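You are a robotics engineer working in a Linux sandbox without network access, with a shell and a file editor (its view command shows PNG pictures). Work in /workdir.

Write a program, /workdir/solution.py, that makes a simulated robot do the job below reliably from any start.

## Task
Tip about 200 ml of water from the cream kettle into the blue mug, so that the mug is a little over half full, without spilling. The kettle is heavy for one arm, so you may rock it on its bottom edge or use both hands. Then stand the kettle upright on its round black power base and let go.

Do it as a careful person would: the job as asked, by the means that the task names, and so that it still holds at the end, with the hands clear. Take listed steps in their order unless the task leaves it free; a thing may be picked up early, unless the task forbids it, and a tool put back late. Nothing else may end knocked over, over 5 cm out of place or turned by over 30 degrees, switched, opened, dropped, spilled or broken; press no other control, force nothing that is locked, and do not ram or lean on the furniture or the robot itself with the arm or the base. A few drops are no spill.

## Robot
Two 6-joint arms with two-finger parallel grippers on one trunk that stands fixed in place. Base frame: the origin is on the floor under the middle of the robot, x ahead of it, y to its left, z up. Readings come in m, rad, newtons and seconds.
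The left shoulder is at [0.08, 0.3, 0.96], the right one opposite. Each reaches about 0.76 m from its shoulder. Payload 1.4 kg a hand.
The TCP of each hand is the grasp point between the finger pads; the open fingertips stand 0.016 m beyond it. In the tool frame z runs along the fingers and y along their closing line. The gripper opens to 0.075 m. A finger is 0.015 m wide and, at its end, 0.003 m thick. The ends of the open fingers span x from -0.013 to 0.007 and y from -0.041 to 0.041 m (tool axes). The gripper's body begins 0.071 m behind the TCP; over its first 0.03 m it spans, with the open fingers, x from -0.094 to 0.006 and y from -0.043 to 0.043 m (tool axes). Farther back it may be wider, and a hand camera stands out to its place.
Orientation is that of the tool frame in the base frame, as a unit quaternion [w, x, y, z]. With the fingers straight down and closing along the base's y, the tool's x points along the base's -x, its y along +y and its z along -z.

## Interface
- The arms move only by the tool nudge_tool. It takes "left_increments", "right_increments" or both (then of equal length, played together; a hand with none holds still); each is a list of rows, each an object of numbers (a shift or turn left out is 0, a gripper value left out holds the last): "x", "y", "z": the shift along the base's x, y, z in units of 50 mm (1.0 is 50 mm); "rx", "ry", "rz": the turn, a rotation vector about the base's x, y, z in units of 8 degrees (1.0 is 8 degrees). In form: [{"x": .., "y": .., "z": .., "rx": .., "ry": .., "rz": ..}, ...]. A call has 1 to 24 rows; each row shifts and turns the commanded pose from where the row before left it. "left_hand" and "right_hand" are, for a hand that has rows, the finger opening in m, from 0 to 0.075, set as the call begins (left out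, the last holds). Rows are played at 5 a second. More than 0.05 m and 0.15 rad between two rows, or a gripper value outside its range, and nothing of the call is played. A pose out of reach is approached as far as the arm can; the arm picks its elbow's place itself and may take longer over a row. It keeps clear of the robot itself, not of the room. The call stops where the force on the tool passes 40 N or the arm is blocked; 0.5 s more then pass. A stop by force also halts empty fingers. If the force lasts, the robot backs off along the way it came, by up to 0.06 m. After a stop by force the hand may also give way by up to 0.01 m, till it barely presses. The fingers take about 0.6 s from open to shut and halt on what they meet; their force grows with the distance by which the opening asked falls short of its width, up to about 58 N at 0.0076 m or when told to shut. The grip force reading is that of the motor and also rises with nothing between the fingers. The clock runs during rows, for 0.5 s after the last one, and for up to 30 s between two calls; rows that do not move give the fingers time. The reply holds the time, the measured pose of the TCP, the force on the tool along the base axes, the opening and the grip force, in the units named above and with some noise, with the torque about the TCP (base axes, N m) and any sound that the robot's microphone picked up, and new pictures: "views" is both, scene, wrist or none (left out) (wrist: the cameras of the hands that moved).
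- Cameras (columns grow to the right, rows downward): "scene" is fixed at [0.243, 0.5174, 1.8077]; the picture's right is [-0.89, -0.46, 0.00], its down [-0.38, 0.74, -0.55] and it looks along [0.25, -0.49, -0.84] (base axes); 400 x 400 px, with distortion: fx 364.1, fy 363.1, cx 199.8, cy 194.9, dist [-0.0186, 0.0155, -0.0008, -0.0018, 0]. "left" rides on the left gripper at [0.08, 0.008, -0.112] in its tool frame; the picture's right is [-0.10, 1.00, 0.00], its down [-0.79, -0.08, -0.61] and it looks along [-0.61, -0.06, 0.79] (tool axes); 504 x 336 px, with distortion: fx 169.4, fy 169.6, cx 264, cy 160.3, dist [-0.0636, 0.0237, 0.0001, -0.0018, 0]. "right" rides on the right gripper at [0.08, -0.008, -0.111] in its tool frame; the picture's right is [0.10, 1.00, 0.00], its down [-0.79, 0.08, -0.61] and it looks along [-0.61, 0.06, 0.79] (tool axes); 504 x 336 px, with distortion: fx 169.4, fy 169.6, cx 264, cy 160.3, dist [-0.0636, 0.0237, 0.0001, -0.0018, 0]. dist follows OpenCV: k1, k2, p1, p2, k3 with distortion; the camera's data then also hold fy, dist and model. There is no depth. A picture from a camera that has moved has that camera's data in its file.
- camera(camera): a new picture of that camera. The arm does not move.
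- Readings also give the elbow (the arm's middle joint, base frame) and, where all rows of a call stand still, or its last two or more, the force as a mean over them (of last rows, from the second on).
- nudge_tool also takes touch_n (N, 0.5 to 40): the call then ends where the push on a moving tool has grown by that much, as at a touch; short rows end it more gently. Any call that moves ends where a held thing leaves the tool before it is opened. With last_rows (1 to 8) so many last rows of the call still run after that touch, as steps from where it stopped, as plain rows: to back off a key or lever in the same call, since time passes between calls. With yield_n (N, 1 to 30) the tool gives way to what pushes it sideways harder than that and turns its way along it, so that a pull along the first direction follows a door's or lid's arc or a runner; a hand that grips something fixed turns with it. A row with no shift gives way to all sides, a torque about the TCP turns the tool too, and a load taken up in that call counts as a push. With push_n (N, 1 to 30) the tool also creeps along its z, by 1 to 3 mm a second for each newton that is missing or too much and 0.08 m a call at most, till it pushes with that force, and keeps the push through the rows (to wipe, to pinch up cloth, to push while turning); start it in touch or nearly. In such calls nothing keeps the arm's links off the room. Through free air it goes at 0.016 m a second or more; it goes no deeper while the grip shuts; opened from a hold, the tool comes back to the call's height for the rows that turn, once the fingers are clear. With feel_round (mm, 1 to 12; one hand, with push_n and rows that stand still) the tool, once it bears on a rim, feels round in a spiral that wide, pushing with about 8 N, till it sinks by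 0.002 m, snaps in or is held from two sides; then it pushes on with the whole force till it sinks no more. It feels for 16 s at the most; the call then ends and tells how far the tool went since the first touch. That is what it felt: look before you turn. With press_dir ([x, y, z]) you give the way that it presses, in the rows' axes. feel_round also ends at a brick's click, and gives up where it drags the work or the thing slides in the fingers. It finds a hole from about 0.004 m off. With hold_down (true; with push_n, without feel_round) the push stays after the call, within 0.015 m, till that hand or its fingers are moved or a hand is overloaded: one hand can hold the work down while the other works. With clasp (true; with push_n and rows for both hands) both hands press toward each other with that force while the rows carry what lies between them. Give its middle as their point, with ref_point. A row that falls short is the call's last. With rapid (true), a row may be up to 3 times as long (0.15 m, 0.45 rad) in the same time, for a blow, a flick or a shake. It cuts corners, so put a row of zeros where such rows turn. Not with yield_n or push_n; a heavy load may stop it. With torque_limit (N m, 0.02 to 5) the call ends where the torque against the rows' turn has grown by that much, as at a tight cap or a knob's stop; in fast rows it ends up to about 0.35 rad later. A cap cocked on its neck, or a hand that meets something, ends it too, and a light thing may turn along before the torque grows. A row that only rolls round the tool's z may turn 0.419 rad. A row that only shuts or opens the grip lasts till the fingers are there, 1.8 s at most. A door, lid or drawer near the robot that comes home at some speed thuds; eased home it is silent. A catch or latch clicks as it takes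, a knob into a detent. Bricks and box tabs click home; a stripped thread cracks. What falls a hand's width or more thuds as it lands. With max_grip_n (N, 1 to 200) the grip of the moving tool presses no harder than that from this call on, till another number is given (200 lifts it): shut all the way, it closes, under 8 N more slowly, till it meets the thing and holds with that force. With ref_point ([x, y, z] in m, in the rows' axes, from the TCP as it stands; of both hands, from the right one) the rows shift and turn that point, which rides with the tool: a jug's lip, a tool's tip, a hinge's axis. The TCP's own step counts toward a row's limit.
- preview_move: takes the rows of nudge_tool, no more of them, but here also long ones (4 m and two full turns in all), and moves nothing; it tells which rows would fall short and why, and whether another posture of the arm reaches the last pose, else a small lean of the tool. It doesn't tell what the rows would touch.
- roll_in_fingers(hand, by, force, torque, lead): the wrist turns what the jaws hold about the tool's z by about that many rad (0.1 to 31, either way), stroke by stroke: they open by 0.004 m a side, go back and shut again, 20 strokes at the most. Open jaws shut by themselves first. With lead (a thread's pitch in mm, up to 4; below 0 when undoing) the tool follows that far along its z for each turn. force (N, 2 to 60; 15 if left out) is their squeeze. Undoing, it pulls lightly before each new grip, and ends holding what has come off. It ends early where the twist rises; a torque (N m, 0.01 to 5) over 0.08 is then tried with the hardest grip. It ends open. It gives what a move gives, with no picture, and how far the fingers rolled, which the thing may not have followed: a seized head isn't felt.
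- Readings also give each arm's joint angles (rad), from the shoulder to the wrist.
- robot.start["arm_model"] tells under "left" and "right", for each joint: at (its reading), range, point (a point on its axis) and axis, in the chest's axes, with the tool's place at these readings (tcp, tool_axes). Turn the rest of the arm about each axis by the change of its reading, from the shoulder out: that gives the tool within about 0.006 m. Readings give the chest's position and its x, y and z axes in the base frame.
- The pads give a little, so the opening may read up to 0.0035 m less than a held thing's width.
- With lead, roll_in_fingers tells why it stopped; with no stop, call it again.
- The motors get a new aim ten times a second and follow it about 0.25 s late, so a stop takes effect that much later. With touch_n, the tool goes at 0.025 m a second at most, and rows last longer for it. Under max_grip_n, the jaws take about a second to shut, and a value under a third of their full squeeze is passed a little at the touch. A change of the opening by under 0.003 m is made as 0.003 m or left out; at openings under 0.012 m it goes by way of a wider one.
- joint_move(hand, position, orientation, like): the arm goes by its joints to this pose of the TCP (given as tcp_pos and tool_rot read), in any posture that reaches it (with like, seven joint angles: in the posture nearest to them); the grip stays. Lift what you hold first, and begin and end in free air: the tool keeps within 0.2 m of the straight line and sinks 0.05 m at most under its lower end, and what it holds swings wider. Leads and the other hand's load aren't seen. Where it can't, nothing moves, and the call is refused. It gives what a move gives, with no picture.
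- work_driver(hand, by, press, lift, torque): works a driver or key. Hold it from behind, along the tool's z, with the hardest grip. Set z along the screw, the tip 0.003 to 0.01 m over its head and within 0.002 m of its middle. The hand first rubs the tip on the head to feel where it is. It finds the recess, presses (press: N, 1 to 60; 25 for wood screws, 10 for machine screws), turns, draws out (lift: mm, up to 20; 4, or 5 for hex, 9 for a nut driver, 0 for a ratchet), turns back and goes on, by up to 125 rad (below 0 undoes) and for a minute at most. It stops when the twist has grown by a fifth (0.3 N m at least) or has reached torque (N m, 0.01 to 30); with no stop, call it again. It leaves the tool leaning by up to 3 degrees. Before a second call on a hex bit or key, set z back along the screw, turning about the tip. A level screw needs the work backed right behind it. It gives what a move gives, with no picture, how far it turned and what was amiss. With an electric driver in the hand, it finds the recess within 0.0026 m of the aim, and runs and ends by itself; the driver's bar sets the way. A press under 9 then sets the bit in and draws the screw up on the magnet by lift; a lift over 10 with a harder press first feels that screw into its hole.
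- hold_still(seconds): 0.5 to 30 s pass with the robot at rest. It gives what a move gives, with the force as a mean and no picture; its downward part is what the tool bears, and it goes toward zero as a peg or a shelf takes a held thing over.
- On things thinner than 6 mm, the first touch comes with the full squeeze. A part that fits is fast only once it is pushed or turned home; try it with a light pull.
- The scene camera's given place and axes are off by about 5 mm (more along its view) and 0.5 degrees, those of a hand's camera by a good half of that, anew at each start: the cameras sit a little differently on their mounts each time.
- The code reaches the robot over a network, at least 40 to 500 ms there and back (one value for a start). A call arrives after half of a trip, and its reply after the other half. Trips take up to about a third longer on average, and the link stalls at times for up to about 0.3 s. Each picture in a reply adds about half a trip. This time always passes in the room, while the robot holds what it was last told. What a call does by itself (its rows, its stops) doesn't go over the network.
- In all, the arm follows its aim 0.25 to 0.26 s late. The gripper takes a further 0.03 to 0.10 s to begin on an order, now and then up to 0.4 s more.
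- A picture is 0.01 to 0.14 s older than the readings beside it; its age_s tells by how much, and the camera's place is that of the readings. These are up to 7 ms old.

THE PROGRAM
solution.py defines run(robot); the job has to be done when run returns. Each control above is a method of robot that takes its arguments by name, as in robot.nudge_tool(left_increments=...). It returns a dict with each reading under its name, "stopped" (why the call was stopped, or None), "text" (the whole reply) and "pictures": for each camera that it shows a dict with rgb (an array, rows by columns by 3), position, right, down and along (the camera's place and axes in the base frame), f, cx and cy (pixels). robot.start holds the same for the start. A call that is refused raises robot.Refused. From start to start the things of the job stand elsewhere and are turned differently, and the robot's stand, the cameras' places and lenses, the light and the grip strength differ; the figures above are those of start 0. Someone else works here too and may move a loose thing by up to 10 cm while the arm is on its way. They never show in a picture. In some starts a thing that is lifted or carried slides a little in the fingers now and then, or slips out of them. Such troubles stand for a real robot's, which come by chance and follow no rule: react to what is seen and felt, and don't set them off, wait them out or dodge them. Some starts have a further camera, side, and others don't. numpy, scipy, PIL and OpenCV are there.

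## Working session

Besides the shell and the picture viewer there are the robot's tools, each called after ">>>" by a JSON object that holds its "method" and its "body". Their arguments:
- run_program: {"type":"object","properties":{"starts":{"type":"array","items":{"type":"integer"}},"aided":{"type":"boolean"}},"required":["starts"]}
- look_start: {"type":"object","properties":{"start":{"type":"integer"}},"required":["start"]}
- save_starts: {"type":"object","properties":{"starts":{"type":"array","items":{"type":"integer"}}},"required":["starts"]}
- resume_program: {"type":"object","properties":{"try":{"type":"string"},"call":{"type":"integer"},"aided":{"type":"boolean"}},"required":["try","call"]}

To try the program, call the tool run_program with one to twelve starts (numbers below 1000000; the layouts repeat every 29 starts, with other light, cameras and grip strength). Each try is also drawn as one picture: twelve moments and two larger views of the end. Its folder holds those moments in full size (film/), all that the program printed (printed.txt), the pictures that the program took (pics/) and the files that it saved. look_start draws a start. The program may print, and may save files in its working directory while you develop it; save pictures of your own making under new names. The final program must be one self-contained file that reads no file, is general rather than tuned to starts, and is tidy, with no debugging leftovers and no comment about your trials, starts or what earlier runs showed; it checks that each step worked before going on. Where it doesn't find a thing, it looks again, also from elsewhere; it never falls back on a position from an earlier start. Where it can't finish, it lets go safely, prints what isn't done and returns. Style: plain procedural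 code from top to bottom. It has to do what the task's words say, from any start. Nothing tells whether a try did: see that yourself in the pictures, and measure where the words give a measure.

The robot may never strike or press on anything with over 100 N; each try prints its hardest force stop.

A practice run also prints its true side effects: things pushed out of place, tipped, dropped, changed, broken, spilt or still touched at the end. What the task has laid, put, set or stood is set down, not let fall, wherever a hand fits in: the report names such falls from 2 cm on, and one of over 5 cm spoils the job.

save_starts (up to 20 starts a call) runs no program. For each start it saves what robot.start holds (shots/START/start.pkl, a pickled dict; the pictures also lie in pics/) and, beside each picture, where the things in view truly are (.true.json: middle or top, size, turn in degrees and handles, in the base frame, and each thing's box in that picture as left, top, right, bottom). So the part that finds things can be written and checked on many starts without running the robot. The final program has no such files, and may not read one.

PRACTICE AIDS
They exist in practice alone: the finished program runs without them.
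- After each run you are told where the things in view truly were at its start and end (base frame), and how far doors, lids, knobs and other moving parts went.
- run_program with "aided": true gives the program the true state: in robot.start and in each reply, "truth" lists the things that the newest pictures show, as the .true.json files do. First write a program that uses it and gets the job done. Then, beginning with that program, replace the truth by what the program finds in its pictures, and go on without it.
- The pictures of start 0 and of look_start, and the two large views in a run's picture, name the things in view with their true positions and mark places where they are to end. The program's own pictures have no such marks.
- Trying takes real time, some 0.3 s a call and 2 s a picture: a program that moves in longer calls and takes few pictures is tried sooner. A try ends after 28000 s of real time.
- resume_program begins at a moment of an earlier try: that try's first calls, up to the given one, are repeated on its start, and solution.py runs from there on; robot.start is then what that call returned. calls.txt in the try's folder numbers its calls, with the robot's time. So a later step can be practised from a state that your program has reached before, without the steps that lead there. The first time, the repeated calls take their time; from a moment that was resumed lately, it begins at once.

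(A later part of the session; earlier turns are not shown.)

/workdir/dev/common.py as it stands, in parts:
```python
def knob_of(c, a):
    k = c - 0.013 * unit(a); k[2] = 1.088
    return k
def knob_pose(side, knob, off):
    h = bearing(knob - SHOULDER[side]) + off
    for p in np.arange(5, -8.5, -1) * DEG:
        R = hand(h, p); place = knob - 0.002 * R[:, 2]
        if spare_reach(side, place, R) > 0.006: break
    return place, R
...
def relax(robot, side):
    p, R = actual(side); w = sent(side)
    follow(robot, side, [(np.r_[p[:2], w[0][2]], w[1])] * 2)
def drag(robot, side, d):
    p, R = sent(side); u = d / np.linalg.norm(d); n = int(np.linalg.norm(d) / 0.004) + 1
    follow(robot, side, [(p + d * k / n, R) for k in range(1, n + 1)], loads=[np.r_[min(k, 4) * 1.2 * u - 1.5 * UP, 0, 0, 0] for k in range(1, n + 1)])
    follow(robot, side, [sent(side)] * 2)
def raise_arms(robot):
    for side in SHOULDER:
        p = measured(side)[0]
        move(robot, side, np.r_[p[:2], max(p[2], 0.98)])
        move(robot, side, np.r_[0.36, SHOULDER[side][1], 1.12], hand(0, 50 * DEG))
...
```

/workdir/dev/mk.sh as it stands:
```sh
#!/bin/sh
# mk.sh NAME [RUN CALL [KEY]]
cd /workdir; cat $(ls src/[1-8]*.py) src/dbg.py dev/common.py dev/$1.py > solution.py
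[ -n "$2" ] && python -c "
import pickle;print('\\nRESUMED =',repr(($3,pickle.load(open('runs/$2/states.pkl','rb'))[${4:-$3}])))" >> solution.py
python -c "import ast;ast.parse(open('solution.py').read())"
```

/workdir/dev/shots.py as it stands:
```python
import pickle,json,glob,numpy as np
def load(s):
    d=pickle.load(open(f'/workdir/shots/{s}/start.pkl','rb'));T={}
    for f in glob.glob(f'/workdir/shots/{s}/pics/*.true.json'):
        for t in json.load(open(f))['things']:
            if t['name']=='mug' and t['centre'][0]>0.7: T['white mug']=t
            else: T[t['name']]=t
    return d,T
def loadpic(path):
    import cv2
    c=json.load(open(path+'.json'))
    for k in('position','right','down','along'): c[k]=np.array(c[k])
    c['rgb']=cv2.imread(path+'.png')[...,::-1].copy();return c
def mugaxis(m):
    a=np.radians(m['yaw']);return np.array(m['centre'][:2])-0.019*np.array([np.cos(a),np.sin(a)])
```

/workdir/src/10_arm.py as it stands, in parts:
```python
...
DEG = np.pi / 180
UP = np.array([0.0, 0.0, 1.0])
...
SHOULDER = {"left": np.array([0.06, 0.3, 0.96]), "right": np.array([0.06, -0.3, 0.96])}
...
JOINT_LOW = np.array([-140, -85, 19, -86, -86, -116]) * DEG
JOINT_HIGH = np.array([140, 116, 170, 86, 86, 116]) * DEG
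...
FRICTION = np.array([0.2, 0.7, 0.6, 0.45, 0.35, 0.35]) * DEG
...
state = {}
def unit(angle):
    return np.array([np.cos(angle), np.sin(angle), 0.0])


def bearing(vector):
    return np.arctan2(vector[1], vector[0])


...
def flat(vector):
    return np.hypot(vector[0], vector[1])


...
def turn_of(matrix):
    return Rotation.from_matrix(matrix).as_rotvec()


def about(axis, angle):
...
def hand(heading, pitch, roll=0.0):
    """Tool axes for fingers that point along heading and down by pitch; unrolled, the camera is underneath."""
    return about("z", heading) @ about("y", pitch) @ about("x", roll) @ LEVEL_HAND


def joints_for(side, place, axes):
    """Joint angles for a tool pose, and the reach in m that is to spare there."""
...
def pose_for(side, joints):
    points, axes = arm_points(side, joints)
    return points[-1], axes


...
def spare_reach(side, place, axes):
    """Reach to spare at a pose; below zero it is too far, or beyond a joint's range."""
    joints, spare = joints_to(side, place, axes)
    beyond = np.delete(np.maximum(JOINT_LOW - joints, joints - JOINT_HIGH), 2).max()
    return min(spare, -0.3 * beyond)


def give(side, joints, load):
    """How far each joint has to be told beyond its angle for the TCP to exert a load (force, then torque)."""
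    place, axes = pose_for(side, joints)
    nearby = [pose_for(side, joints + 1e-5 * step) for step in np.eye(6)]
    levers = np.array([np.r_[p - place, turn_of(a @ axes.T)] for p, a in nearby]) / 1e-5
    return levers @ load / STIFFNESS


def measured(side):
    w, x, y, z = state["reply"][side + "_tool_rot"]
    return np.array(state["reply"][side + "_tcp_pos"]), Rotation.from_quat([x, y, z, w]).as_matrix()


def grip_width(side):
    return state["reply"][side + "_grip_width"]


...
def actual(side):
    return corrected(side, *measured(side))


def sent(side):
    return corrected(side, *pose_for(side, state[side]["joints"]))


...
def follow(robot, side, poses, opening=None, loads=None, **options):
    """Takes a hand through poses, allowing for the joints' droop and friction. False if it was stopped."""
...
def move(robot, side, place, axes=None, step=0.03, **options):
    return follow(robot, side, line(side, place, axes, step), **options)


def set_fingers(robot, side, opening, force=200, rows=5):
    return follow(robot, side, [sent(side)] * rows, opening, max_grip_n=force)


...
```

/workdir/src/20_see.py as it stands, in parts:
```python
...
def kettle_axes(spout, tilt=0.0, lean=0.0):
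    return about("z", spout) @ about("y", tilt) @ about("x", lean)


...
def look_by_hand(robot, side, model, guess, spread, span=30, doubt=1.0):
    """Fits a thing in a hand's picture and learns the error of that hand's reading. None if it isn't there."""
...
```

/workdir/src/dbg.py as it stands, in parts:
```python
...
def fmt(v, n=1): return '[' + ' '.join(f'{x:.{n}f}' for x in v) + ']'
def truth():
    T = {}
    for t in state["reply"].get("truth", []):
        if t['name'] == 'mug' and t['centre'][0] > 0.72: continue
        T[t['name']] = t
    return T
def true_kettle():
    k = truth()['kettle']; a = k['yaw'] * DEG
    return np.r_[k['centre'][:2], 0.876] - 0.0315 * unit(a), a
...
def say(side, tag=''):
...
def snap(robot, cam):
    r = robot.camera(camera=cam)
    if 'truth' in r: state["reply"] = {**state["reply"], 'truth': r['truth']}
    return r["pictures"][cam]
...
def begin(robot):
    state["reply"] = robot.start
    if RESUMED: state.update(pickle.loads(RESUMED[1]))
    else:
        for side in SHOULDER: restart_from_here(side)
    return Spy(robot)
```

>>> {"method": "run_program", "body": {"starts": [1,2,3,7,9,12], "aided": true}}

```text
start 1: the program ran to its end; ended at 80 s after 35 calls; force stops 1, the hardest at 40 N; side effects: kettle tipped; spilled 446 ml or g; kettle is still touched; something was spilt; picture: runs/030_start1/film.png
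truly, at the start (base frame, m): kettle middle [0.794, 0.068, 0.974], turned -45.0 degrees; mug middle [0.438, -0.121, 0.907], turned 21.0 degrees; kettle base middle [0.772, 0.091, 0.871], turned -45.0 degrees; ukulele middle [0.779, -0.41, 0.894], turned -137.0 degrees; cleaning sponge middle [0.587, -0.007, 0.875]; plug middle [0.511, 0.61, 0.886], turned -45.0 degrees; tap head middle [0.585, 0.514, 1.009], turned to 0.0 degrees (shut 0.0, open 85.0); ukulele a string middle [0.757, -0.412, 0.929], slid to -0.0 (shut 0.0, open 0.003); ukulele e string middle [0.765, -0.404, 0.929], slid to -0.0 (shut 0.0, open 0.003); ukulele c string middle [0.774, -0.397, 0.929], slid to -0.0 (shut 0.0, open 0.003); ukulele g string middle [0.782, -0.389, 0.929], slid to -0.0 (shut 0.0, open 0.003); picks drawer middle [0.748, -0.242, 0.66], slid to 0.0 (shut 0.0, open 0.35); bench tuner middle [0.82, -0.24, 0.87], turned -45.0 degrees; kettle switch middle [0.743, -0.017, 0.898], turned to 0.0 degrees (shut 0.0, open 14.0)
truly, at the end (base frame, m): kettle middle [0.722, -0.039, 0.986], turned -45.0 degrees; mug middle [0.438, -0.121, 0.907], turned 21.0 degrees; kettle base middle [0.775, 0.076, 0.872], turned -33.0 degrees; kettle switch middle [0.84, -0.004, 1.007], turned to -0.0 degrees (shut 0.0, open 14.0); kettle lid middle [0.684, -0.132, 0.956], turned to 0.0 degrees (shut 0.0, open 82.0); metronome rod middle [0.863, -0.169, 0.99], turned to -0.0 degrees (shut -30.0, open 30.0); cleaning sponge middle [0.587, -0.007, 0.875]; metronome run knob middle [0.829, -0.161, 0.896], turned to 0.0 degrees (shut 0.0, open 90.0); metronome middle [0.889, -0.143, 0.965], turned -45.0 degrees; metronome tempo knob middle [0.871, -0.204, 0.896], turned to 135.0 degrees (shut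 0.0, open 270.0); bench tuner middle [0.82, -0.24, 0.87], turned -45.0 degrees; mug middle [0.997, 0.078, 0.907], turned 15.0 degrees; bench tuner power key middle [0.856, -0.27, 0.882], slid to -0.0 (shut 0.0, open 0.002); string packet middle [0.916, 0.166, 1.304], turned -45.0 degrees; ukulele middle [0.779, -0.41, 0.894], turned -137.0 degrees; string packet middle [0.916, 0.166, 1.312], turned -46.0 degrees
truly, parts that move: tap head turns from 0 (shut) to 85 (open) degrees: 0 at the start, 0 to 0 on the way, 0 at the end; ukulele a string slides from 0 (shut) to 3 (open) mm: -0 at the start, -0 to -0 on the way, -0 at the end; ukulele e string slides from 0 (shut) to 3 (open) mm: -0 at the start, -0 to -0 on the way, -0 at the end; ukulele c string slides from 0 (shut) to 3 (open) mm: -0 at the start, -0 to -0 on the way, -0 at the end; ukulele g string slides from 0 (shut) to 3 (open) mm: -0 at the start, -0 to -0 on the way, -0 at the end; picks drawer slides from 0 (shut) to 350 (open) mm: 0 at the start, 0 to 0 on the way, 0 at the end; kettle switch turns from 0 (shut) to 14 (open) degrees: 0 at the start, 0 to 0 on the way, -0 at the end; kettle lid turns from 0 (shut) to 82 (open) degrees: -0 at the start, -0 to 3.4 on the way, 0 at the end
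The left arm was stopped: stopped in row 2 (left hand): the force on the tool passed its limit at 40 N (the readings are from after the stop); the commanded pose is now the measured one
  fit left rot[0.7 6.9 0.2] sh[6.6 7.9 -26.1] d[0 0 0 2 -2] q=0.83 s=0.79
grip   60 l p=[0.816 0.201 0.972] ypr=[-28 -5 -2] e=[-3 10 -24] r=[1 5 2] w=23.7 K[0.772 0.080] y66 t0 B[0.776 0.077] y-34 M[0.420 -0.128] y21 z0.86 t0
The left arm was stopped: stopped in row 23 (left hand): the arm was blocked; the commanded pose is now the measured one
end    79 l p=[0.705 -0.016 1.090] ypr=[-21 7 90] e=[-0 -0 -0] r=[0 0 -0] w=22.9 K[0.700 -0.017] y-45 t91 B[0.775 0.076] y-33 M[0.420 -0.128] y21 z0.86 t0

start 2: the program ran to its end; ended at 79 s after 35 calls; force stops 1, the hardest at 40 N; side effects: kettle tipped; spilled 466 ml or g; kettle is still touched; something was spilt; picture: runs/030_start2/film.png
truly, at the start (base frame, m): kettle middle [0.794, 0.068, 0.974], turned -45.0 degrees; mug middle [0.451, -0.103, 0.907], turned 45.0 degrees; kettle base middle [0.772, 0.091, 0.871], turned -45.0 degrees; ukulele middle [0.779, -0.41, 0.894], turned -137.0 degrees; cleaning sponge middle [0.587, -0.007, 0.875]; plug middle [0.511, 0.61, 0.886], turned -45.0 degrees; tap head middle [0.585, 0.514, 1.009], turned to 0.0 degrees (shut 0.0, open 85.0); ukulele a string middle [0.757, -0.412, 0.929], slid to -0.0 (shut 0.0, open 0.003); ukulele e string middle [0.765, -0.404, 0.929], slid to -0.0 (shut 0.0, open 0.003); ukulele c string middle [0.774, -0.397, 0.929], slid to -0.0 (shut 0.0, open 0.003); ukulele g string middle [0.782, -0.389, 0.929], slid to -0.0 (shut 0.0, open 0.003); picks drawer middle [0.748, -0.242, 0.66], slid to 0.0 (shut 0.0, open 0.35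); bench tuner middle [0.82, -0.24, 0.87], turned -45.0 degrees; kettle switch middle [0.743, -0.017, 0.898], turned to 0.0 degrees (shut 0.0, open 14.0)
truly, at the end (base frame, m): kettle middle [0.728, -0.026, 0.985], turned -147.0 degrees; mug middle [0.451, -0.103, 0.907], turned 45.0 degrees; kettle base middle [0.771, 0.089, 0.871], turned -45.0 degrees; kettle switch middle [0.839, 0.023, 1.016], turned to -0.0 degrees (shut 0.0, open 14.0); kettle lid middle [0.704, -0.123, 0.953], turned to 0.0 degrees (shut 0.0, open 82.0); metronome rod middle [0.863, -0.169, 0.99], turned to -0.0 degrees (shut -30.0, open 30.0); metronome run knob middle [0.829, -0.161, 0.896], turned to 0.0 degrees (shut 0.0, open 90.0); cleaning sponge middle [0.587, -0.007, 0.875]; metronome middle [0.889, -0.143, 0.965], turned -45.0 degrees; metronome tempo knob middle [0.871, -0.204, 0.896], turned to 135.0 degrees (shut 0.0, open 270.0); bench tuner middle [0.82, -0.24, 0.87], turned -45.0 degrees; bench tuner power key middle [0.856, -0.27, 0.882], slid to -0.0 (shut 0.0, open 0.002); mug middle [0.997, 0.078, 0.907], turned 15.0 degrees; ukulele middle [0.779, -0.41, 0.894], turned -137.0 degrees; string packet middle [0.916, 0.166, 1.304], turned -45.0 degrees; string packet middle [0.916, 0.166, 1.312], turned -46.0 degrees
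truly, parts that move: tap head turns from 0 (shut) to 85 (open) degrees: 0 at the start, 0 to 0 on the way, 0 at the end; ukulele a string slides from 0 (shut) to 3 (open) mm: -0 at the start, -0 to -0 on the way, -0 at the end; ukulele e string slides from 0 (shut) to 3 (open) mm: -0 at the start, -0 to -0 on the way, -0 at the end; ukulele c string slides from 0 (shut) to 3 (open) mm: -0 at the start, -0 to -0 on the way, -0 at the end; ukulele g string slides from 0 (shut) to 3 (open) mm: -0 at the start, -0 to -0 on the way, -0 at the end; picks drawer slides from 0 (shut) to 350 (open) mm: 0 at the start, 0 to 0 on the way, 0 at the end; kettle switch turns from 0 (shut) to 14 (open) degrees: 0 at the start, 0 to 0 on the way, -0 at the end; kettle lid turns from 0 (shut) to 82 (open) degrees: -0 at the start, -0 to -0 on the way, 0 at the end
  fit left rot[-0.5 6.7 2.2] sh[16.1 -0.4 -19.2] d[0 0 0 -0 -2] q=0.75 s=0.70
The left arm was stopped: stopped in row 4 (left hand): the force on the tool passed its limit at 40 N (the readings are from after the stop); the commanded pose is now the measured one
grip   60 l p=[0.820 0.211 0.990] ypr=[-27 -9 2] e=[0 1 -6] r=[2 -0 0] w=23.0 K[0.770 0.097] y68 t0 B[0.772 0.092] y-45 M[0.438 -0.116] y45 z0.86 t0
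end    79 l p=[0.722 -0.038 1.089] ypr=[-21 4 93] e=[23 53 13] r=[-1 -1 10] w=22.7 K[0.754 -0.009] y-147 t92 B[0.771 0.089] y-45 M[0.438 -0.116] y45 z0.86 t0

start 3: the program ran to its end; ended at 120 s after 54 calls; force stops 0; side effects: none; picture: runs/030_start3/film.png
truly, at the start (base frame, m): kettle middle [0.794, 0.068, 0.974], turned -45.0 degrees; mug middle [0.413, -0.136, 0.907], turned 41.0 degrees; kettle base middle [0.772, 0.091, 0.871], turned -45.0 degrees; ukulele middle [0.779, -0.41, 0.894], turned -137.0 degrees; cleaning sponge middle [0.587, -0.007, 0.875]; plug middle [0.511, 0.61, 0.886], turned -45.0 degrees; ukulele a string middle [0.757, -0.412, 0.929], slid to -0.0 (shut 0.0, open 0.003); ukulele e string middle [0.765, -0.404, 0.929], slid to -0.0 (shut 0.0, open 0.003); ukulele c string middle [0.774, -0.397, 0.929], slid to -0.0 (shut 0.0, open 0.003); ukulele g string middle [0.782, -0.389, 0.929], slid to -0.0 (shut 0.0, open 0.003); picks drawer middle [0.748, -0.242, 0.66], slid to 0.0 (shut 0.0, open 0.35); bench tuner middle [0.82, -0.24, 0.87], turned -45.0 degrees; kettle switch middle [0.743, -0.017, 0.898], turned to 0.0 degrees (shut 0.0, open 14.0)
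truly, at the end (base frame, m): kettle middle [0.801, 0.049, 0.974], turned -82.0 degrees; mug middle [0.413, -0.136, 0.907], turned 41.0 degrees; kettle base middle [0.794, 0.082, 0.871], turned -65.0 degrees; kettle lid middle [0.798, 0.077, 1.075], turned to -0.0 degrees (shut 0.0, open 82.0); cleaning sponge middle [0.587, -0.007, 0.875]; kettle switch middle [0.709, 0.012, 0.898], turned to 0.0 degrees (shut 0.0, open 14.0); metronome rod middle [0.863, -0.169, 0.99], turned to -0.0 degrees (shut -30.0, open 30.0); metronome run knob middle [0.829, -0.161, 0.896], turned to 0.0 degrees (shut 0.0, open 90.0); ukulele middle [0.779, -0.41, 0.894], turned -137.0 degrees; metronome middle [0.889, -0.143, 0.965], turned -45.0 degrees; string packet middle [0.916, 0.166, 1.304], turned -45.0 degrees; string packet middle [0.916, 0.166, 1.312], turned -46.0 degrees; string packet middle [0.916, 0.166, 1.32], turned -47.0 degrees; mug middle [0.997, 0.078, 0.907], turned 15.0 degrees; metronome tempo knob middle [0.871, -0.204, 0.896], turned to 135.0 degrees (shut 0.0, open 270.0); bench tuner middle [0.82, -0.24, 0.87], turned -45.0 degrees
truly, parts that move: ukulele a string slides from 0 (shut) to 3 (open) mm: -0 at the start, -0 to -0 on the way, -0 at the end; ukulele e string slides from 0 (shut) to 3 (open) mm: -0 at the start, -0 to -0 on the way, -0 at the end; ukulele c string slides from 0 (shut) to 3 (open) mm: -0 at the start, -0 to -0 on the way, -0 at the end; ukulele g string slides from 0 (shut) to 3 (open) mm: -0 at the start, -0 to -0 on the way, -0 at the end; picks drawer slides from 0 (shut) to 350 (open) mm: 0 at the start, 0 to 0 on the way, 0 at the end; kettle switch turns from 0 (shut) to 14 (open) degrees: 0 at the start, 0 to 0 on the way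, 0 at the end; kettle lid turns from 0 (shut) to 82 (open) degrees: -0 at the start, -0 to 5 on the way, -0 at the end; metronome rod turns from -30 (shut) to 30 (open) degrees: -0 at the start, -0 to -0 on the way, -0 at the end
  fit left rot[0.5 0.4 -0.2] sh[-2.5 -0.2 -2.5] d[0 0 0 0 0] q=0.84 s=0.06
The left arm was stopped: stopped in row 14 (left hand): the arm was blocked (hand on something outside); the commanded pose is now the measured one
grip   106 l p=[0.588 0.075 1.089] ypr=[-47 -23 128] e=[264 -58 111] r=[64 137 -87] w=0.0 K[0.797 0.080] y-82 t0 B[0.794 0.082] y-65 M[0.399 -0.148] y41 z0.86 t0
end    119 l p=[0.597 0.100 1.054] ypr=[-57 -18 94] e=[47 -244 130] r=[75 16 -40] w=0.0 K[0.797 0.080] y-82 t0 B[0.794 0.082] y-65 M[0.399 -0.148] y41 z0.86 t0

start 7: the program ran to its end; ended at 86 s after 40 calls; force stops 0; side effects: kettle tipped; spilled 388 ml or g; kettle is still touched; something was spilt; picture: runs/030_start7/film.png
truly, at the start (base frame, m): kettle middle [0.794, 0.139, 0.974], turned -45.0 degrees; mug middle [0.447, -0.04, 0.907], turned -128.0 degrees; kettle base middle [0.772, 0.161, 0.871], turned -45.0 degrees; ukulele middle [0.779, -0.339, 0.894], turned -137.0 degrees; cleaning sponge middle [0.587, 0.064, 0.875]; tap head middle [0.585, 0.585, 1.009], turned to 0.0 degrees (shut 0.0, open 85.0); ukulele a string middle [0.757, -0.342, 0.929], slid to -0.0 (shut 0.0, open 0.003); ukulele e string middle [0.765, -0.334, 0.929], slid to -0.0 (shut 0.0, open 0.003); ukulele c string middle [0.774, -0.326, 0.929], slid to -0.0 (shut 0.0, open 0.003); ukulele g string middle [0.782, -0.318, 0.929], slid to -0.0 (shut 0.0, open 0.003); plug middle [0.511, 0.68, 0.886], turned -45.0 degrees; kettle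 switch middle [0.743, 0.054, 0.898], turned to 0.0 degrees (shut 0.0, open 14.0); picks drawer middle [0.748, -0.171, 0.66], slid to 0.0 (shut 0.0, open 0.35); bench tuner middle [0.82, -0.17, 0.87], turned -45.0 degrees; kettle lid middle [0.775, 0.159, 1.075], turned to -0.0 degrees (shut 0.0, open 82.0)
truly, at the end (base frame, m): kettle middle [0.715, 0.042, 0.99], turned 140.0 degrees; mug middle [0.447, -0.04, 0.907], turned -128.0 degrees; kettle base middle [0.769, 0.161, 0.871], turned -42.0 degrees; kettle lid middle [0.694, -0.058, 0.967], turned to -0.0 degrees (shut 0.0, open 82.0); kettle switch middle [0.824, 0.095, 1.019], turned to -0.0 degrees (shut 0.0, open 14.0); metronome rod middle [0.863, -0.098, 0.99], turned to -0.0 degrees (shut -30.0, open 30.0); cleaning sponge middle [0.587, 0.064, 0.875]; metronome run knob middle [0.829, -0.091, 0.896], turned to 0.0 degrees (shut 0.0, open 90.0); metronome middle [0.889, -0.072, 0.965], turned -45.0 degrees; metronome tempo knob middle [0.871, -0.133, 0.896], turned to 135.0 degrees (shut 0.0, open 270.0); bench tuner middle [0.82, -0.17, 0.87], turned -45.0 degrees; ukulele middle [0.779, -0.339, 0.894], turned -137.0 degrees; bench tuner power key middle [0.856, -0.199, 0.882], slid to -0.0 (shut 0.0, open 0.002); ukulele g string middle [0.782, -0.318, 0.929], slid to -0.0 (shut 0.0, open 0.003); ukulele c string middle [0.774, -0.326, 0.929], slid to -0.0 (shut 0.0, open 0.003); mug middle [0.997, 0.148, 0.907], turned 15.0 degrees
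truly, parts that move: tap head turns from 0 (shut) to 85 (open) degrees: 0 at the start, 0 to 0 on the way, 0 at the end; ukulele a string slides from 0 (shut) to 3 (open) mm: -0 at the start, -0 to -0 on the way, -0 at the end; ukulele e string slides from 0 (shut) to 3 (open) mm: -0 at the start, -0 to -0 on the way, -0 at the end; ukulele c string slides from 0 (shut) to 3 (open) mm: -0 at the start, -0 to -0 on the way, -0 at the end; ukulele g string slides from 0 (shut) to 3 (open) mm: -0 at the start, -0 to -0 on the way, -0 at the end; kettle switch turns from 0 (shut) to 14 (open) degrees: 0 at the start, 0 to 0 on the way, -0 at the end; picks drawer slides from 0 (shut) to 350 (open) mm: 0 at the start, 0 to 0 on the way, 0 at the end; kettle lid turns from 0 (shut) to 82 (open) degrees: -0 at the start, -0 to 3.6 on the way, -0 at the end
  fit left rot[1.6 -1.5 0.9] sh[-6.3 1.9 8.3] d[0 0 0 3 -3] q=0.85 s=0.79
grip   67 l p=[0.811 0.285 1.026] ypr=[-26 -15 6] e=[2 6 30] r=[3 -7 2] w=25.8 K[0.767 0.166] y72 t0 B[0.771 0.163] y-44 M[0.459 -0.025] y-128 z0.86 t0
end    86 l p=[0.697 0.003 1.082] ypr=[-28 5 97] e=[22 55 5] r=[0 -0 9] w=24.6 K[0.739 0.022] y140 t87 B[0.769 0.161] y-42 M[0.459 -0.025] y-128 z0.86 t0

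start 9: the program ran to its end; ended at 121 s after 52 calls; force stops 1, the hardest at 40 N; side effects: none; picture: runs/030_start9/film.png
truly, at the start (base frame, m): kettle middle [0.794, 0.068, 0.974], turned -45.0 degrees; mug middle [0.527, -0.162, 0.907], turned -30.0 degrees; kettle base middle [0.772, 0.091, 0.871], turned -45.0 degrees; ukulele middle [0.779, -0.41, 0.894], turned -137.0 degrees; cleaning sponge middle [0.587, -0.007, 0.875]; plug middle [0.511, 0.61, 0.886], turned -45.0 degrees; tap head middle [0.585, 0.514, 1.009], turned to 0.0 degrees (shut 0.0, open 85.0); ukulele a string middle [0.757, -0.412, 0.929], slid to -0.0 (shut 0.0, open 0.003); ukulele c string middle [0.774, -0.397, 0.929], slid to -0.0 (shut 0.0, open 0.003); ukulele g string middle [0.782, -0.389, 0.929], slid to -0.0 (shut 0.0, open 0.003); picks drawer middle [0.748, -0.242, 0.66], slid to 0.0 (shut 0.0, open 0.35); bench tuner middle [0.82, -0.24, 0.87], turned -45.0 degrees
truly, at the end (base frame, m): kettle middle [0.798, 0.07, 0.974], turned -25.0 degrees; mug middle [0.527, -0.162, 0.907], turned -30.0 degrees; kettle base middle [0.773, 0.085, 0.871], turned -43.0 degrees; cleaning sponge middle [0.587, -0.007, 0.875]; kettle switch middle [0.779, -0.028, 0.898], turned to 0.0 degrees (shut 0.0, open 14.0); kettle lid middle [0.773, 0.082, 1.075], turned to -0.0 degrees (shut 0.0, open 82.0); tap head middle [0.585, 0.514, 1.009], turned to 0.0 degrees (shut 0.0, open 85.0); mug middle [0.997, 0.078, 0.907], turned 15.0 degrees; metronome run knob middle [0.829, -0.161, 0.896], turned to 0.0 degrees (shut 0.0, open 90.0); ukulele middle [0.779, -0.41, 0.894], turned -137.0 degrees; metronome middle [0.889, -0.143, 0.965], turned -45.0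 degrees; metronome rod middle [0.863, -0.169, 0.99], turned to -0.0 degrees (shut -30.0, open 30.0)
truly, parts that move: tap head turns from 0 (shut) to 85 (open) degrees: 0 at the start, 0 to 0 on the way, 0 at the end; ukulele a string slides from 0 (shut) to 3 (open) mm: -0 at the start, -0 to -0 on the way, -0 at the end; ukulele c string slides from 0 (shut) to 3 (open) mm: -0 at the start, -0 to -0 on the way, -0 at the end; ukulele g string slides from 0 (shut) to 3 (open) mm: -0 at the start, -0 to -0 on the way, -0 at the end; picks drawer slides from 0 (shut) to 350 (open) mm: 0 at the start, 0 to 0 on the way, 0 at the end; kettle lid turns from 0 (shut) to 82 (open) degrees: -0 at the start, -0 to 5.3 on the way, -0 at the end; kettle switch turns from 0 (shut) to 14 (open) degrees: 0 at the start, 0 to 0 on the way, 0 at the end; metronome rod turns from -30 (shut) to 30 (open) degrees: -0 at the start, -0 to -0 on the way, -0 at the end
  fit left rot[-1.1 2.2 2.3] sh[1.3 7.7 2.9] d[0 0 0 3 0] q=0.60 s=0.53
grip   109 l p=[0.598 0.162 0.871] ypr=[-91 37 25] e=[168 67 -111] r=[38 -37 21] w=0.0 K[0.769 0.083] y-25 t0 B[0.773 0.085] y-43 M[0.511 -0.152] y-30 z0.86 t0
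The left arm was stopped: stopped in row 6 (left hand): the arm was blocked (hand on something outside); the commanded pose is now the measured one
The left arm was stopped: stopped in row 2 (left hand): the force on the tool passed its limit at 40 N (the readings are from after the stop); the commanded pose is now the measured one
end    121 l p=[0.607 0.166 0.854] ypr=[-71 46 56] e=[0 0 0] r=[0 0 0] w=0.0 K[0.769 0.083] y-25 t0 B[0.773 0.085] y-43 M[0.511 -0.152] y-30 z0.86 t0

start 12: the program ran to its end; ended at 102 s after 45 calls; force stops 0; side effects: kettle tipped; spilled 435 ml or g; kettle is still touched; something was spilt; picture: runs/030_start12/film.png
truly, at the start (base frame, m): kettle middle [0.794, 0.068, 0.974], turned -45.0 degrees; mug middle [0.549, -0.146, 0.907], turned -36.0 degrees; kettle base middle [0.772, 0.091, 0.871], turned -45.0 degrees; ukulele middle [0.779, -0.41, 0.894], turned -137.0 degrees; cleaning sponge middle [0.587, -0.007, 0.875]; plug middle [0.511, 0.61, 0.886], turned -45.0 degrees; tap head middle [0.585, 0.514, 1.009], turned to 0.0 degrees (shut 0.0, open 85.0); ukulele a string middle [0.757, -0.412, 0.929], slid to -0.0 (shut 0.0, open 0.003); ukulele e string middle [0.765, -0.404, 0.929], slid to -0.0 (shut 0.0, open 0.003); ukulele c string middle [0.774, -0.397, 0.929], slid to -0.0 (shut 0.0, open 0.003); ukulele g string middle [0.782, -0.389, 0.929], slid to -0.0 (shut 0.0, open 0.003); picks drawer middle [0.748, -0.242, 0.66], slid to 0.0 (shut 0.0, open 0.35); bench tuner middle [0.82, -0.24, 0.87], turned -45.0 degrees; kettle switch middle [0.743, -0.017, 0.898], turned to 0.0 degrees (shut 0.0, open 14.0)
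truly, at the end (base frame, m): kettle middle [0.728, -0.024, 0.987], turned 170.0 degrees; mug middle [0.549, -0.146, 0.907], turned -36.0 degrees; kettle base middle [0.773, 0.088, 0.871], turned -47.0 degrees; kettle lid middle [0.706, -0.122, 0.959], turned to 0.0 degrees (shut 0.0, open 82.0); kettle switch middle [0.839, 0.029, 1.012], turned to -0.0 degrees (shut 0.0, open 14.0); metronome rod middle [0.863, -0.169, 0.99], turned to -0.0 degrees (shut -30.0, open 30.0); metronome run knob middle [0.829, -0.161, 0.896], turned to 0.0 degrees (shut 0.0, open 90.0); metronome middle [0.889, -0.143, 0.965], turned -45.0 degrees; cleaning sponge middle [0.587, -0.007, 0.875]; metronome tempo knob middle [0.871, -0.204, 0.896], turned to 135.0 degrees (shut 0.0, open 270.0); bench tuner middle [0.82, -0.24, 0.87], turned -45.0 degrees; bench tuner power key middle [0.856, -0.27, 0.882], slid to -0.0 (shut 0.0, open 0.002); ukulele middle [0.779, -0.41, 0.894], turned -137.0 degrees; mug middle [0.997, 0.078, 0.907], turned 15.0 degrees; string packet middle [0.916, 0.166, 1.304], turned -45.0 degrees; string packet middle [0.916, 0.166, 1.312], turned -46.0 degrees
truly, parts that move: tap head turns from 0 (shut) to 85 (open) degrees: 0 at the start, 0 to 0 on the way, 0 at the end; ukulele a string slides from 0 (shut) to 3 (open) mm: -0 at the start, -0 to -0 on the way, -0 at the end; ukulele e string slides from 0 (shut) to 3 (open) mm: -0 at the start, -0 to -0 on the way, -0 at the end; ukulele c string slides from 0 (shut) to 3 (open) mm: -0 at the start, -0 to -0 on the way, -0 at the end; ukulele g string slides from 0 (shut) to 3 (open) mm: -0 at the start, -0 to -0 on the way, -0 at the end; picks drawer slides from 0 (shut) to 350 (open) mm: 0 at the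 start, 0 to 0 on the way, 0 at the end; kettle switch turns from 0 (shut) to 14 (open) degrees: 0 at the start, 0 to 0 on the way, -0 at the end; kettle lid turns from 0 (shut) to 82 (open) degrees: -0 at the start, -0 to 4.8 on the way, 0 at the end
  fit left rot[-0.4 1.1 -0.1] sh[-0.3 4.2 -0.7] d[0 0 0 -3 -3] q=0.84 s=0.78
grip   82 l p=[0.821 0.208 0.999] ypr=[-26 -11 2] e=[0 1 3] r=[2 -2 0] w=22.8 K[0.774 0.094] y69 t0 B[0.773 0.089] y-46 M[0.534 -0.135] y-36 z0.86 t0
end    102 l p=[0.723 -0.044 1.084] ypr=[-23 5 93] e=[26 57 10] r=[-0 -0 9] w=22.8 K[0.759 -0.029] y170 t90 B[0.773 0.088] y-47 M[0.534 -0.135] y-36 z0.86 t0
```

```bash
cd /workdir; cat > dev/lag.py <<'E'
import sys; sys.path.insert(0,'/workdir/dev')
from shots import *
exec(open('/workdir/src/10_arm.py').read())
for s in SHOULDER: state[s]={'error':np.zeros(6)}
def lag(side,p,R,f,tq):
    j,sp=joints_for(side,p,R)
    if spare_reach(side,p,R)<0.005: return None
    j2=j+give(side,j,np.r_[f,tq])+FRICTION*np.sign(give(side,j,np.r_[f,tq]))
    if (j2>JOINT_HIGH).any() or (j2<JOINT_LOW).any(): return None
    return np.linalg.norm(pose_for(side,j2)[0]-p)
def pour(side,m,phi,off,pit,t=78*DEG,h=0.135,W=14.5):
    K=about('z',phi)@about('y',t); sg=1 if side=='left' else -1
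    G=np.array([-0.124,0,h]);lip=np.r_[m,0.98]
    p=lip+K@(G-[0.0767,0,0.196]); R=K@hand(sg*(90*DEG-off),pit)
    com=lip+K@(np.array([0.004,0,0.072])-[0.0767,0,0.196])
    return lag(side,p,R,W*UP,np.cross(com-p,W*UP))
if __name__=='__main__':
  for n in range(29):
    d,T=load(n)
    if 'mug' not in T: print(n,'no mug');continue
    m=mugaxis(T['mug']);s=f"{n:2d} {T['kettle']['yaw']:.0f} {np.round(m,2)}"
    for side in SHOULDER:
        L={ph:pour(side,m,ph*DEG,5*DEG,0) for ph in range(-180,180,10)}
        L={k:v for k,v in L.items() if v}
        k=min(L,key=L.get) if L else None
        s+=f" | {side[0]} d={flat(m-SHOULDER[side][:2]):.2f} "+(f"best {k} {L[k]*1000:.0f} max {max(L.values())*1000:.0f} range {min(L)}..{max(L)}" if L else '')
    print(s)
E
python dev/lag.py
```

```text
 0 -45 [ 0.45 -0.07] | l d=0.54 best -70 68 max 154 range -180..170 | r d=0.46 best 60 57 max 137 range 60..170
 1 -45 [ 0.42 -0.13] | l d=0.56 best -80 72 max 159 range -180..170 | r d=0.40 best 60 49 max 126 range 60..160
 2 -45 [ 0.44 -0.12] | l d=0.56 best -80 73 max 159 range -180..170 | r d=0.42 best 60 52 max 129 range 60..170
 3 -45 [ 0.4  -0.15] | l d=0.56 best -80 73 max 160 range -180..170 | r d=0.37 best 60 47 max 122 range 60..160
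 4 -45 [ 0.5  -0.07] | l d=0.58 best -70 75 max 164 range -170..-70 | r d=0.50 best 60 61 max 145 range 60..170
 5 -45 [ 0.51 -0.12] | l d=0.61 best -70 81 max 172 range -170..-70 | r d=0.48 best 50 61 max 141 range 50..170
 6 -90 [0.37 0.17] | l d=0.33 best -60 44 max 115 range -160..-60 | r d=0.57 best 90 74 max 160 range -180..170
 7 -45 [ 0.46 -0.03] | l d=0.51 best -70 64 max 148 range -180..-70 | r d=0.48 best 70 61 max 142 range -180..170
 8 -45 [ 0.47 -0.09] | l d=0.57 best -70 73 max 161 range -180..-70 | r d=0.46 best 60 56 max 137 range 60..170
 9 -45 [ 0.51 -0.15] | l d=0.64 best -70 86 max 179 range -160..-70 | r d=0.47 best 50 59 max 140 range 50..160
10 -90 [0.44 0.1 ] | l d=0.43 best -60 54 max 132 range -170..-60 | r d=0.55 best 80 71 max 156 range -180..170
11 -90 [0.42 0.21] | l d=0.37 best -50 46 max 122 range -150..-50 | r d=0.63 best 80 84 max 176 range -180..170
12 -45 [ 0.53 -0.13] | l d=0.64 best -70 87 max 180 range -160..-70 | r d=0.50 best 50 62 max 146 range 50..160
13 -90 [0.39 0.17] | l d=0.36 best -60 46 max 119 range -160..-60 | r d=0.58 best 80 77 max 164 range -180..170
14 -90 [0.4  0.13] | l d=0.38 best -60 49 max 123 range -160..-60 | r d=0.55 best 80 70 max 157 range -180..170
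15 -90 [0.41 0.11] | l d=0.39 best -70 51 max 125 range -170..-70 | r d=0.54 best 80 68 max 154 range -180..170
16 -45 [ 0.51 -0.12] | l d=0.61 best -70 82 max 173 range -170..-70 | r d=0.48 best 50 61 max 142 range 50..170
17 -90 [ 0.46 -0.04] | l d=0.53 best -70 66 max 151 range -180..170 | r d=0.48 best 70 61 max 141 range -180..170
18 -90 [0.42 0.14] | l d=0.39 best -60 49 max 125 range -160..-60 | r d=0.56 best 80 72 max 160 range -180..170
19 -45 [ 0.51 -0.16] | l d=0.65 best -80 92 max 180 range -160..-80 | r d=0.47 best 50 58 max 139 range 50..160
20 -90 [0.44 0.11] | l d=0.43 best -60 53 max 131 range -170..-60 | r d=0.56 best 80 73 max 159 range -180..170
21 -90 [ 0.42 -0.02] | l d=0.48 best -70 61 max 142 range -180..170 | r d=0.45 best 70 55 max 136 range -180..170
22 -45 [ 0.46 -0.15] | l d=0.60 best -80 80 max 170 range -180..-80 | r d=0.43 best 60 55 max 132 range 60..160
23 -90 [ 0.45 -0.01] | l d=0.50 best -70 62 max 145 range -180..-70 | r d=0.49 best 70 61 max 144 range -180..170
24 -45 [ 0.56 -0.13] | l d=0.66 best -80 100 max 185 range -150..-80 | r d=0.53 best 50 67 max 152 range 50..160
25 -45 [ 0.51 -0.08] | l d=0.59 best -70 77 max 167 range -170..-70 | r d=0.50 best 60 63 max 146 range 60..170
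26 -90 [0.46 0.1 ] | l d=0.45 best -60 54 max 134 range -170..-60 | r d=0.57 best 70 75 max 161 range -180..170
27 -90 [0.42 0.03] | l d=0.45 best -70 55 max 135 range -180..-70 | r d=0.49 best 80 63 max 143 range -180..170
28 -45 [ 0.47 -0.15] | l d=0.60 best -80 81 max 170 range -170..-80 | r d=0.43 best 60 55 max 132 range 60..160
```

```bash
cd /workdir; cat >> dev/common.py <<'E'

COM = np.array([0.004, 0, 0.072]); LIP = np.array([0.0767, 0, 0.196]); TOE = np.array([0.08, 0, 0])
def held(origin, axes):
    G, Rr = state['grasp']; return origin + axes @ G, axes @ Rr
def weight(origin, axes, W):
    p = held(origin, axes)[0]; return np.r_[W * UP, np.cross(origin + axes @ COM - p, W * UP)]
def at(point, local, phi, tilt):
    K = kettle_axes(phi, tilt); return point - K @ local, K
def rock_load(origin, axes, tilt, W=14.5):
    p = held(origin, axes)[0]; piv = origin + axes @ TOE; ax = axes[:, 1]
    need = -np.cross(origin + axes @ COM - piv, -W * UP) @ ax
    tan = np.cross(ax, p - piv)
    return np.r_[tan / (tan @ tan) * need * min(1, tilt / (4 * DEG)), 0, 0, 0]
def lag_now(side): return np.linalg.norm(state[side]['told'][0] - measured(side)[0]) * 1000
def kettle_now(side):
    p, R = actual(side); G, Rr = state['grasp']; K = R @ Rr.T; return p - K @ G, K
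def tell(robot, side, tag):
    snap(robot, 'scene'); o, K = kettle_now(side); k = truth().get('kettle', {})
    print(f"{tag} lag={lag_now(side):.0f} e={fmt((actual(side)[0]-sent(side)[0])*1000,0)} r={fmt(turn_of(actual(side)[1]@sent(side)[1].T)/DEG,0)} tilt={np.arccos(K[2,2])/DEG:.1f} mid={fmt(o+K@[-0.0315,0,0.098],3)} true={k.get('centre')} t{k.get('tilt')} low={k.get('foot_top_z',[0])[0]} w={grip_width(side)*1000:.1f} F={fmt(state['reply'][side+'_force'],0)}")
E
cat > dev/e18.py <<'E'
def run(robot):
    robot = begin(robot); snap(robot, 'scene')
    c0, a0 = true_kettle(); side = 'left'
    raise_arms(robot)
    K = np.r_[c0[:2], a0 + np.pi, 0, 0]; sp = [0, 0, 0, 0.004, 0.004]
    knob = knob_of(c0, a0); p, R = knob_pose(side, knob, 12 * DEG)
    move(robot, side, p - 0.17 * R[:, 2] + 0.03 * UP, hand(bearing(knob - SHOULDER[side]), 25 * DEG), opening=0.06); look_by_hand(robot, side, standing_kettle, K, sp)
    move(robot, side, p - 0.08 * R[:, 2] + 0.03 * UP, R); move(robot, side, p + 0.025 * UP, step=0.015); move(robot, side, p, step=0.008)
    set_fingers(robot, side, 0.0); relax(robot, side); say(side, 'knob')
    drag(robot, side, 0.04 * unit(bearing(SHOULDER[side] - knob))); say(side, 'drag')
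    p, R = sent(side); c = p + 0.013 * unit(a0); Q = [about('z', -k * 3 * DEG) for k in range(1, 10)]
    follow(robot, side, [(c + q @ (p - c), q @ R) for q in Q + Q[-1:]], loads=[np.r_[0, 0, 0, 0, 0, -0.3]] * len(Q) + [np.zeros(6)]); say(side, 'turn')
    set_fingers(robot, side, 0.06, rows=3)
    p, R = sent(side); move(robot, side, p + 0.035 * UP - 0.02 * R[:, 2], step=0.015); move(robot, side, p + 0.04 * UP - 0.14 * R[:, 2])
    c, a = true_kettle(); phi = a + np.pi; K = np.r_[c[:2], phi, 0, 0]
    bar = c + 0.1225 * unit(a) + 0.14 * UP; R = hand(phi - 85 * DEG, -5 * DEG)
    move(robot, side, bar - 0.13 * R[:, 2] + 0.03 * UP, hand(phi - 85 * DEG, 20 * DEG)); look_by_hand(robot, side, standing_kettle, K, sp)
    move(robot, side, bar - 0.05 * R[:, 2], R, opening=0.05)
    move(robot, side, bar + 0.004 * R[:, 2], R, step=0.01)
    set_fingers(robot, side, 0.0); say(side, 'grip')
    c, a = true_kettle(); phi = a + np.pi; K0 = kettle_axes(phi); p0, R0 = actual(side)
    state['grasp'] = (K0.T @ (p0 - c), K0.T @ R0); piv = c + K0 @ TOE; state['rock'] = (piv, phi); print('G', state['grasp'][0])
    T = np.arange(2.5, 50.1, 2.5) * DEG; P = [at(piv, TOE, phi, t) for t in T]
    follow(robot, side, [held(*x) for x in P], loads=[rock_load(*x, t) for x, t in zip(P, T)]); tell(robot, side, 'rocked')
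    print('call', robot.n)
    hop(robot, side)
def hop(robot, side):
    piv, phi = state['rock']; t = 50 * DEG; G = state['grasp'][0]
    start = held(*at(piv, TOE, phi, t))[0]; goal = np.array([0.47, 0.16, 1.22]); phi1 = 30 * DEG
    P, L = [], []
    for k in range(1, 24):
        s = np.clip((k - 5) / 16, 0, 1); s = s * s * (3 - 2 * s); up = min(k / 8, 1)
        p = start + (goal - start) * [s, s, up]
        P.append(at(p, G, phi + (phi1 - phi) * s, t)); L.append(weight(*P[-1], 14.5 * min(k / 5, 1)))
    print('spare', min(joints_for(side, *held(*x))[1] for x in P))
    follow(robot, side, [held(*x) for x in P], loads=L); tell(robot, side, 'hop'); print('call', robot.n)
    follow(robot, side, [held(*P[-1])] * 3, loads=L[-1:] * 3); tell(robot, side, 'zero')
E
sh dev/mk.sh e18
```

```text
(no output)
```

>>> {"method": "run_program", "body": {"starts": [6], "aided": true}}

```text
start 6: the program ran to its end; ended at 48 s after 29 calls; force stops 1, the hardest at 40 N; side effects: kettle tipped; spilled 9 ml or g; kettle base was pushed out of place; sponge was pushed out of place; kettle is still touched; something was spilt; picture: runs/031_start6/film.png
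truly, at the start (base frame, m): kettle middle [0.76, 0.087, 0.974], turned -90.0 degrees; mug middle [0.382, 0.188, 0.907], turned 48.0 degrees; kettle base middle [0.76, 0.118, 0.871], turned -90.0 degrees; ukulele a string middle [0.394, -0.227, 0.929], slid to -0.0 (shut 0.0, open 0.003); ukulele e string middle [0.405, -0.227, 0.929], slid to -0.0 (shut 0.0, open 0.003); ukulele c string middle [0.417, -0.228, 0.929], slid to -0.0 (shut 0.0, open 0.003); ukulele a peg middle [0.362, -0.427, 0.898], turned to 0.0 degrees (shut -180.0, open 180.0); ukulele g string middle [0.428, -0.228, 0.929], slid to -0.0 (shut 0.0, open 0.003); ukulele e peg middle [0.36, -0.463, 0.898], turned to 0.0 degrees (shut -180.0, open 180.0); ukulele g peg middle [0.446, -0.43, 0.898], turned to -0.0 degrees (shut -180.0, open 180.0); cleaning sponge middle [0.56, 0.18, 0.875]; ukulele middle [0.41, -0.241, 0.894], turned 178.0 degrees; ukulele c peg middle [0.445, -0.466, 0.898], turned to -0.0 degrees (shut -180.0, open 180.0); foam windscreen middle [0.54, -0.43, 0.889]; bench tuner middle [0.56, -0.15, 0.87], turned -90.0 degrees; hand microphone middle [0.39, -0.629, 0.884], turned 95.0 degrees
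truly, at the end (base frame, m): kettle middle [0.487, 0.173, 1.022], turned -133.0 degrees; mug middle [0.363, 0.185, 0.907], turned 51.0 degrees; kettle base middle [0.698, 0.116, 0.871], turned -79.0 degrees; kettle lid middle [0.575, 0.228, 1.037], turned to -0.0 degrees (shut 0.0, open 82.0); kettle switch middle [0.368, 0.211, 1.023], turned to -0.0 degrees (shut 0.0, open 14.0); ukulele a string middle [0.394, -0.227, 0.929], slid to -0.0 (shut 0.0, open 0.003); ukulele e string middle [0.405, -0.227, 0.929], slid to -0.0 (shut 0.0, open 0.003); ukulele c string middle [0.417, -0.228, 0.929], slid to -0.0 (shut 0.0, open 0.003); ukulele g string middle [0.428, -0.228, 0.929], slid to -0.0 (shut 0.0, open 0.003); cleaning sponge middle [0.493, 0.186, 0.875]; ukulele a peg middle [0.362, -0.427, 0.898], turned to 0.0 degrees (shut -180.0, open 180.0); ukulele g peg middle [0.446, -0.43, 0.898], turned to -0.0 degrees (shut -180.0, open 180.0); ukulele e peg middle [0.36, -0.463, 0.898], turned to 0.0 degrees (shut -180.0, open 180.0); ukulele c peg middle [0.445, -0.466, 0.898], turned to -0.0 degrees (shut -180.0, open 180.0); ukulele middle [0.41, -0.241, 0.894], turned 178.0 degrees; foam windscreen middle [0.54, -0.43, 0.889]
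truly, parts that move: ukulele a string slides from 0 (shut) to 3 (open) mm: -0 at the start, -0 to -0 on the way, -0 at the end; ukulele e string slides from 0 (shut) to 3 (open) mm: -0 at the start, -0 to -0 on the way, -0 at the end; ukulele c string slides from 0 (shut) to 3 (open) mm: -0 at the start, -0 to -0 on the way, -0 at the end; ukulele a peg turns from -180 (shut) to 180 (open) degrees: 0 at the start, 0 to 0 on the way, 0 at the end; ukulele g string slides from 0 (shut) to 3 (open) mm: -0 at the start, -0 to -0 on the way, -0 at the end; ukulele e peg turns from -180 (shut) to 180 (open) degrees: 0 at the start, 0 to 0 on the way, 0 at the end; ukulele g peg turns from -180 (shut) to 180 (open) degrees: -0 at the start, -0 to -0 on the way, -0 at the end; ukulele c peg turns from -180 (shut) to 180 (open) degrees: -0 at the start, -0 to -0 on the way, -0 at the end
  fit left rot[4.8 2.9 -0.5] sh[8.3 0.4 0.4] d[0 0 0 0 0] q=0.67 s=0.72
knob   18 l p=[0.762 0.133 1.108] ypr=[-2 2 -2] e=[1 0 20] r=[-2 -3 -0] w=22.4 K[0.760 0.119] y-90 t0 B[0.760 0.118] y-90 M[0.369 0.174] y48 z0.86 t0 lid5.1
drag   22 l p=[0.727 0.138 1.113] ypr=[-3 -1 -3] e=[5 -4 24] r=[-3 -6 -1] w=22.4 K[0.741 0.122] y-91 t6 B[0.757 0.120] y-89 M[0.369 0.174] y48 z0.86 t0 lid4.1
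turn   25 l p=[0.725 0.124 1.114] ypr=[-31 1 0] e=[-3 -17 25] r=[-2 -4 -2] w=22.4 K[0.730 0.102] y-119 t4 B[0.743 0.103] y-107 M[0.369 0.174] y48 z0.86 t0 lid6.9
  fit left rot[4.1 3.0 -0.2] sh[4.7 5.1 -2.2] d[0 0 0 0 1] q=0.65 s=0.66
grip   37 l p=[0.692 -0.008 1.019] ypr=[-24 -10 -2] e=[1 2 2] r=[-4 -3 -1] w=22.0 K[0.744 0.097] y-118 t0 B[0.742 0.102] y-107 M[0.369 0.174] y48 z0.86 t0
G [-0.117 -0.003  0.143]
rocked lag=10 e=[-3 -5 3] r=[-1 -4 1] tilt=49.2 mid=[0.787 0.164 1.028] true=[0.785, 0.169, 1.02] t49 low=0.872 w=22.0 F=[-10 1 0]
call 25
spare -0.01897840483459734
The left arm was stopped: stopped in row 9 (left hand): the force on the tool passed its limit at 40 N (the readings are from after the stop); the commanded pose is now the measured one
hop lag=0 e=[-0 0 0] r=[0 0 -0] tilt=53.4 mid=[0.763 0.174 1.032] true=[0.767, 0.176, 1.018] t53 low=0.864 w=22.0 F=[-10 1 -3]
call 27
The left arm was stopped: stopped in row 10 (left hand): the arm was blocked; the commanded pose is now the measured one
zero lag=0 e=[0 -0 0] r=[-0 0 0] tilt=68.4 mid=[0.469 0.177 1.035] true=[0.487, 0.173, 1.022] t66 low=0.875 w=22.0 F=[1 -0 -11]
```

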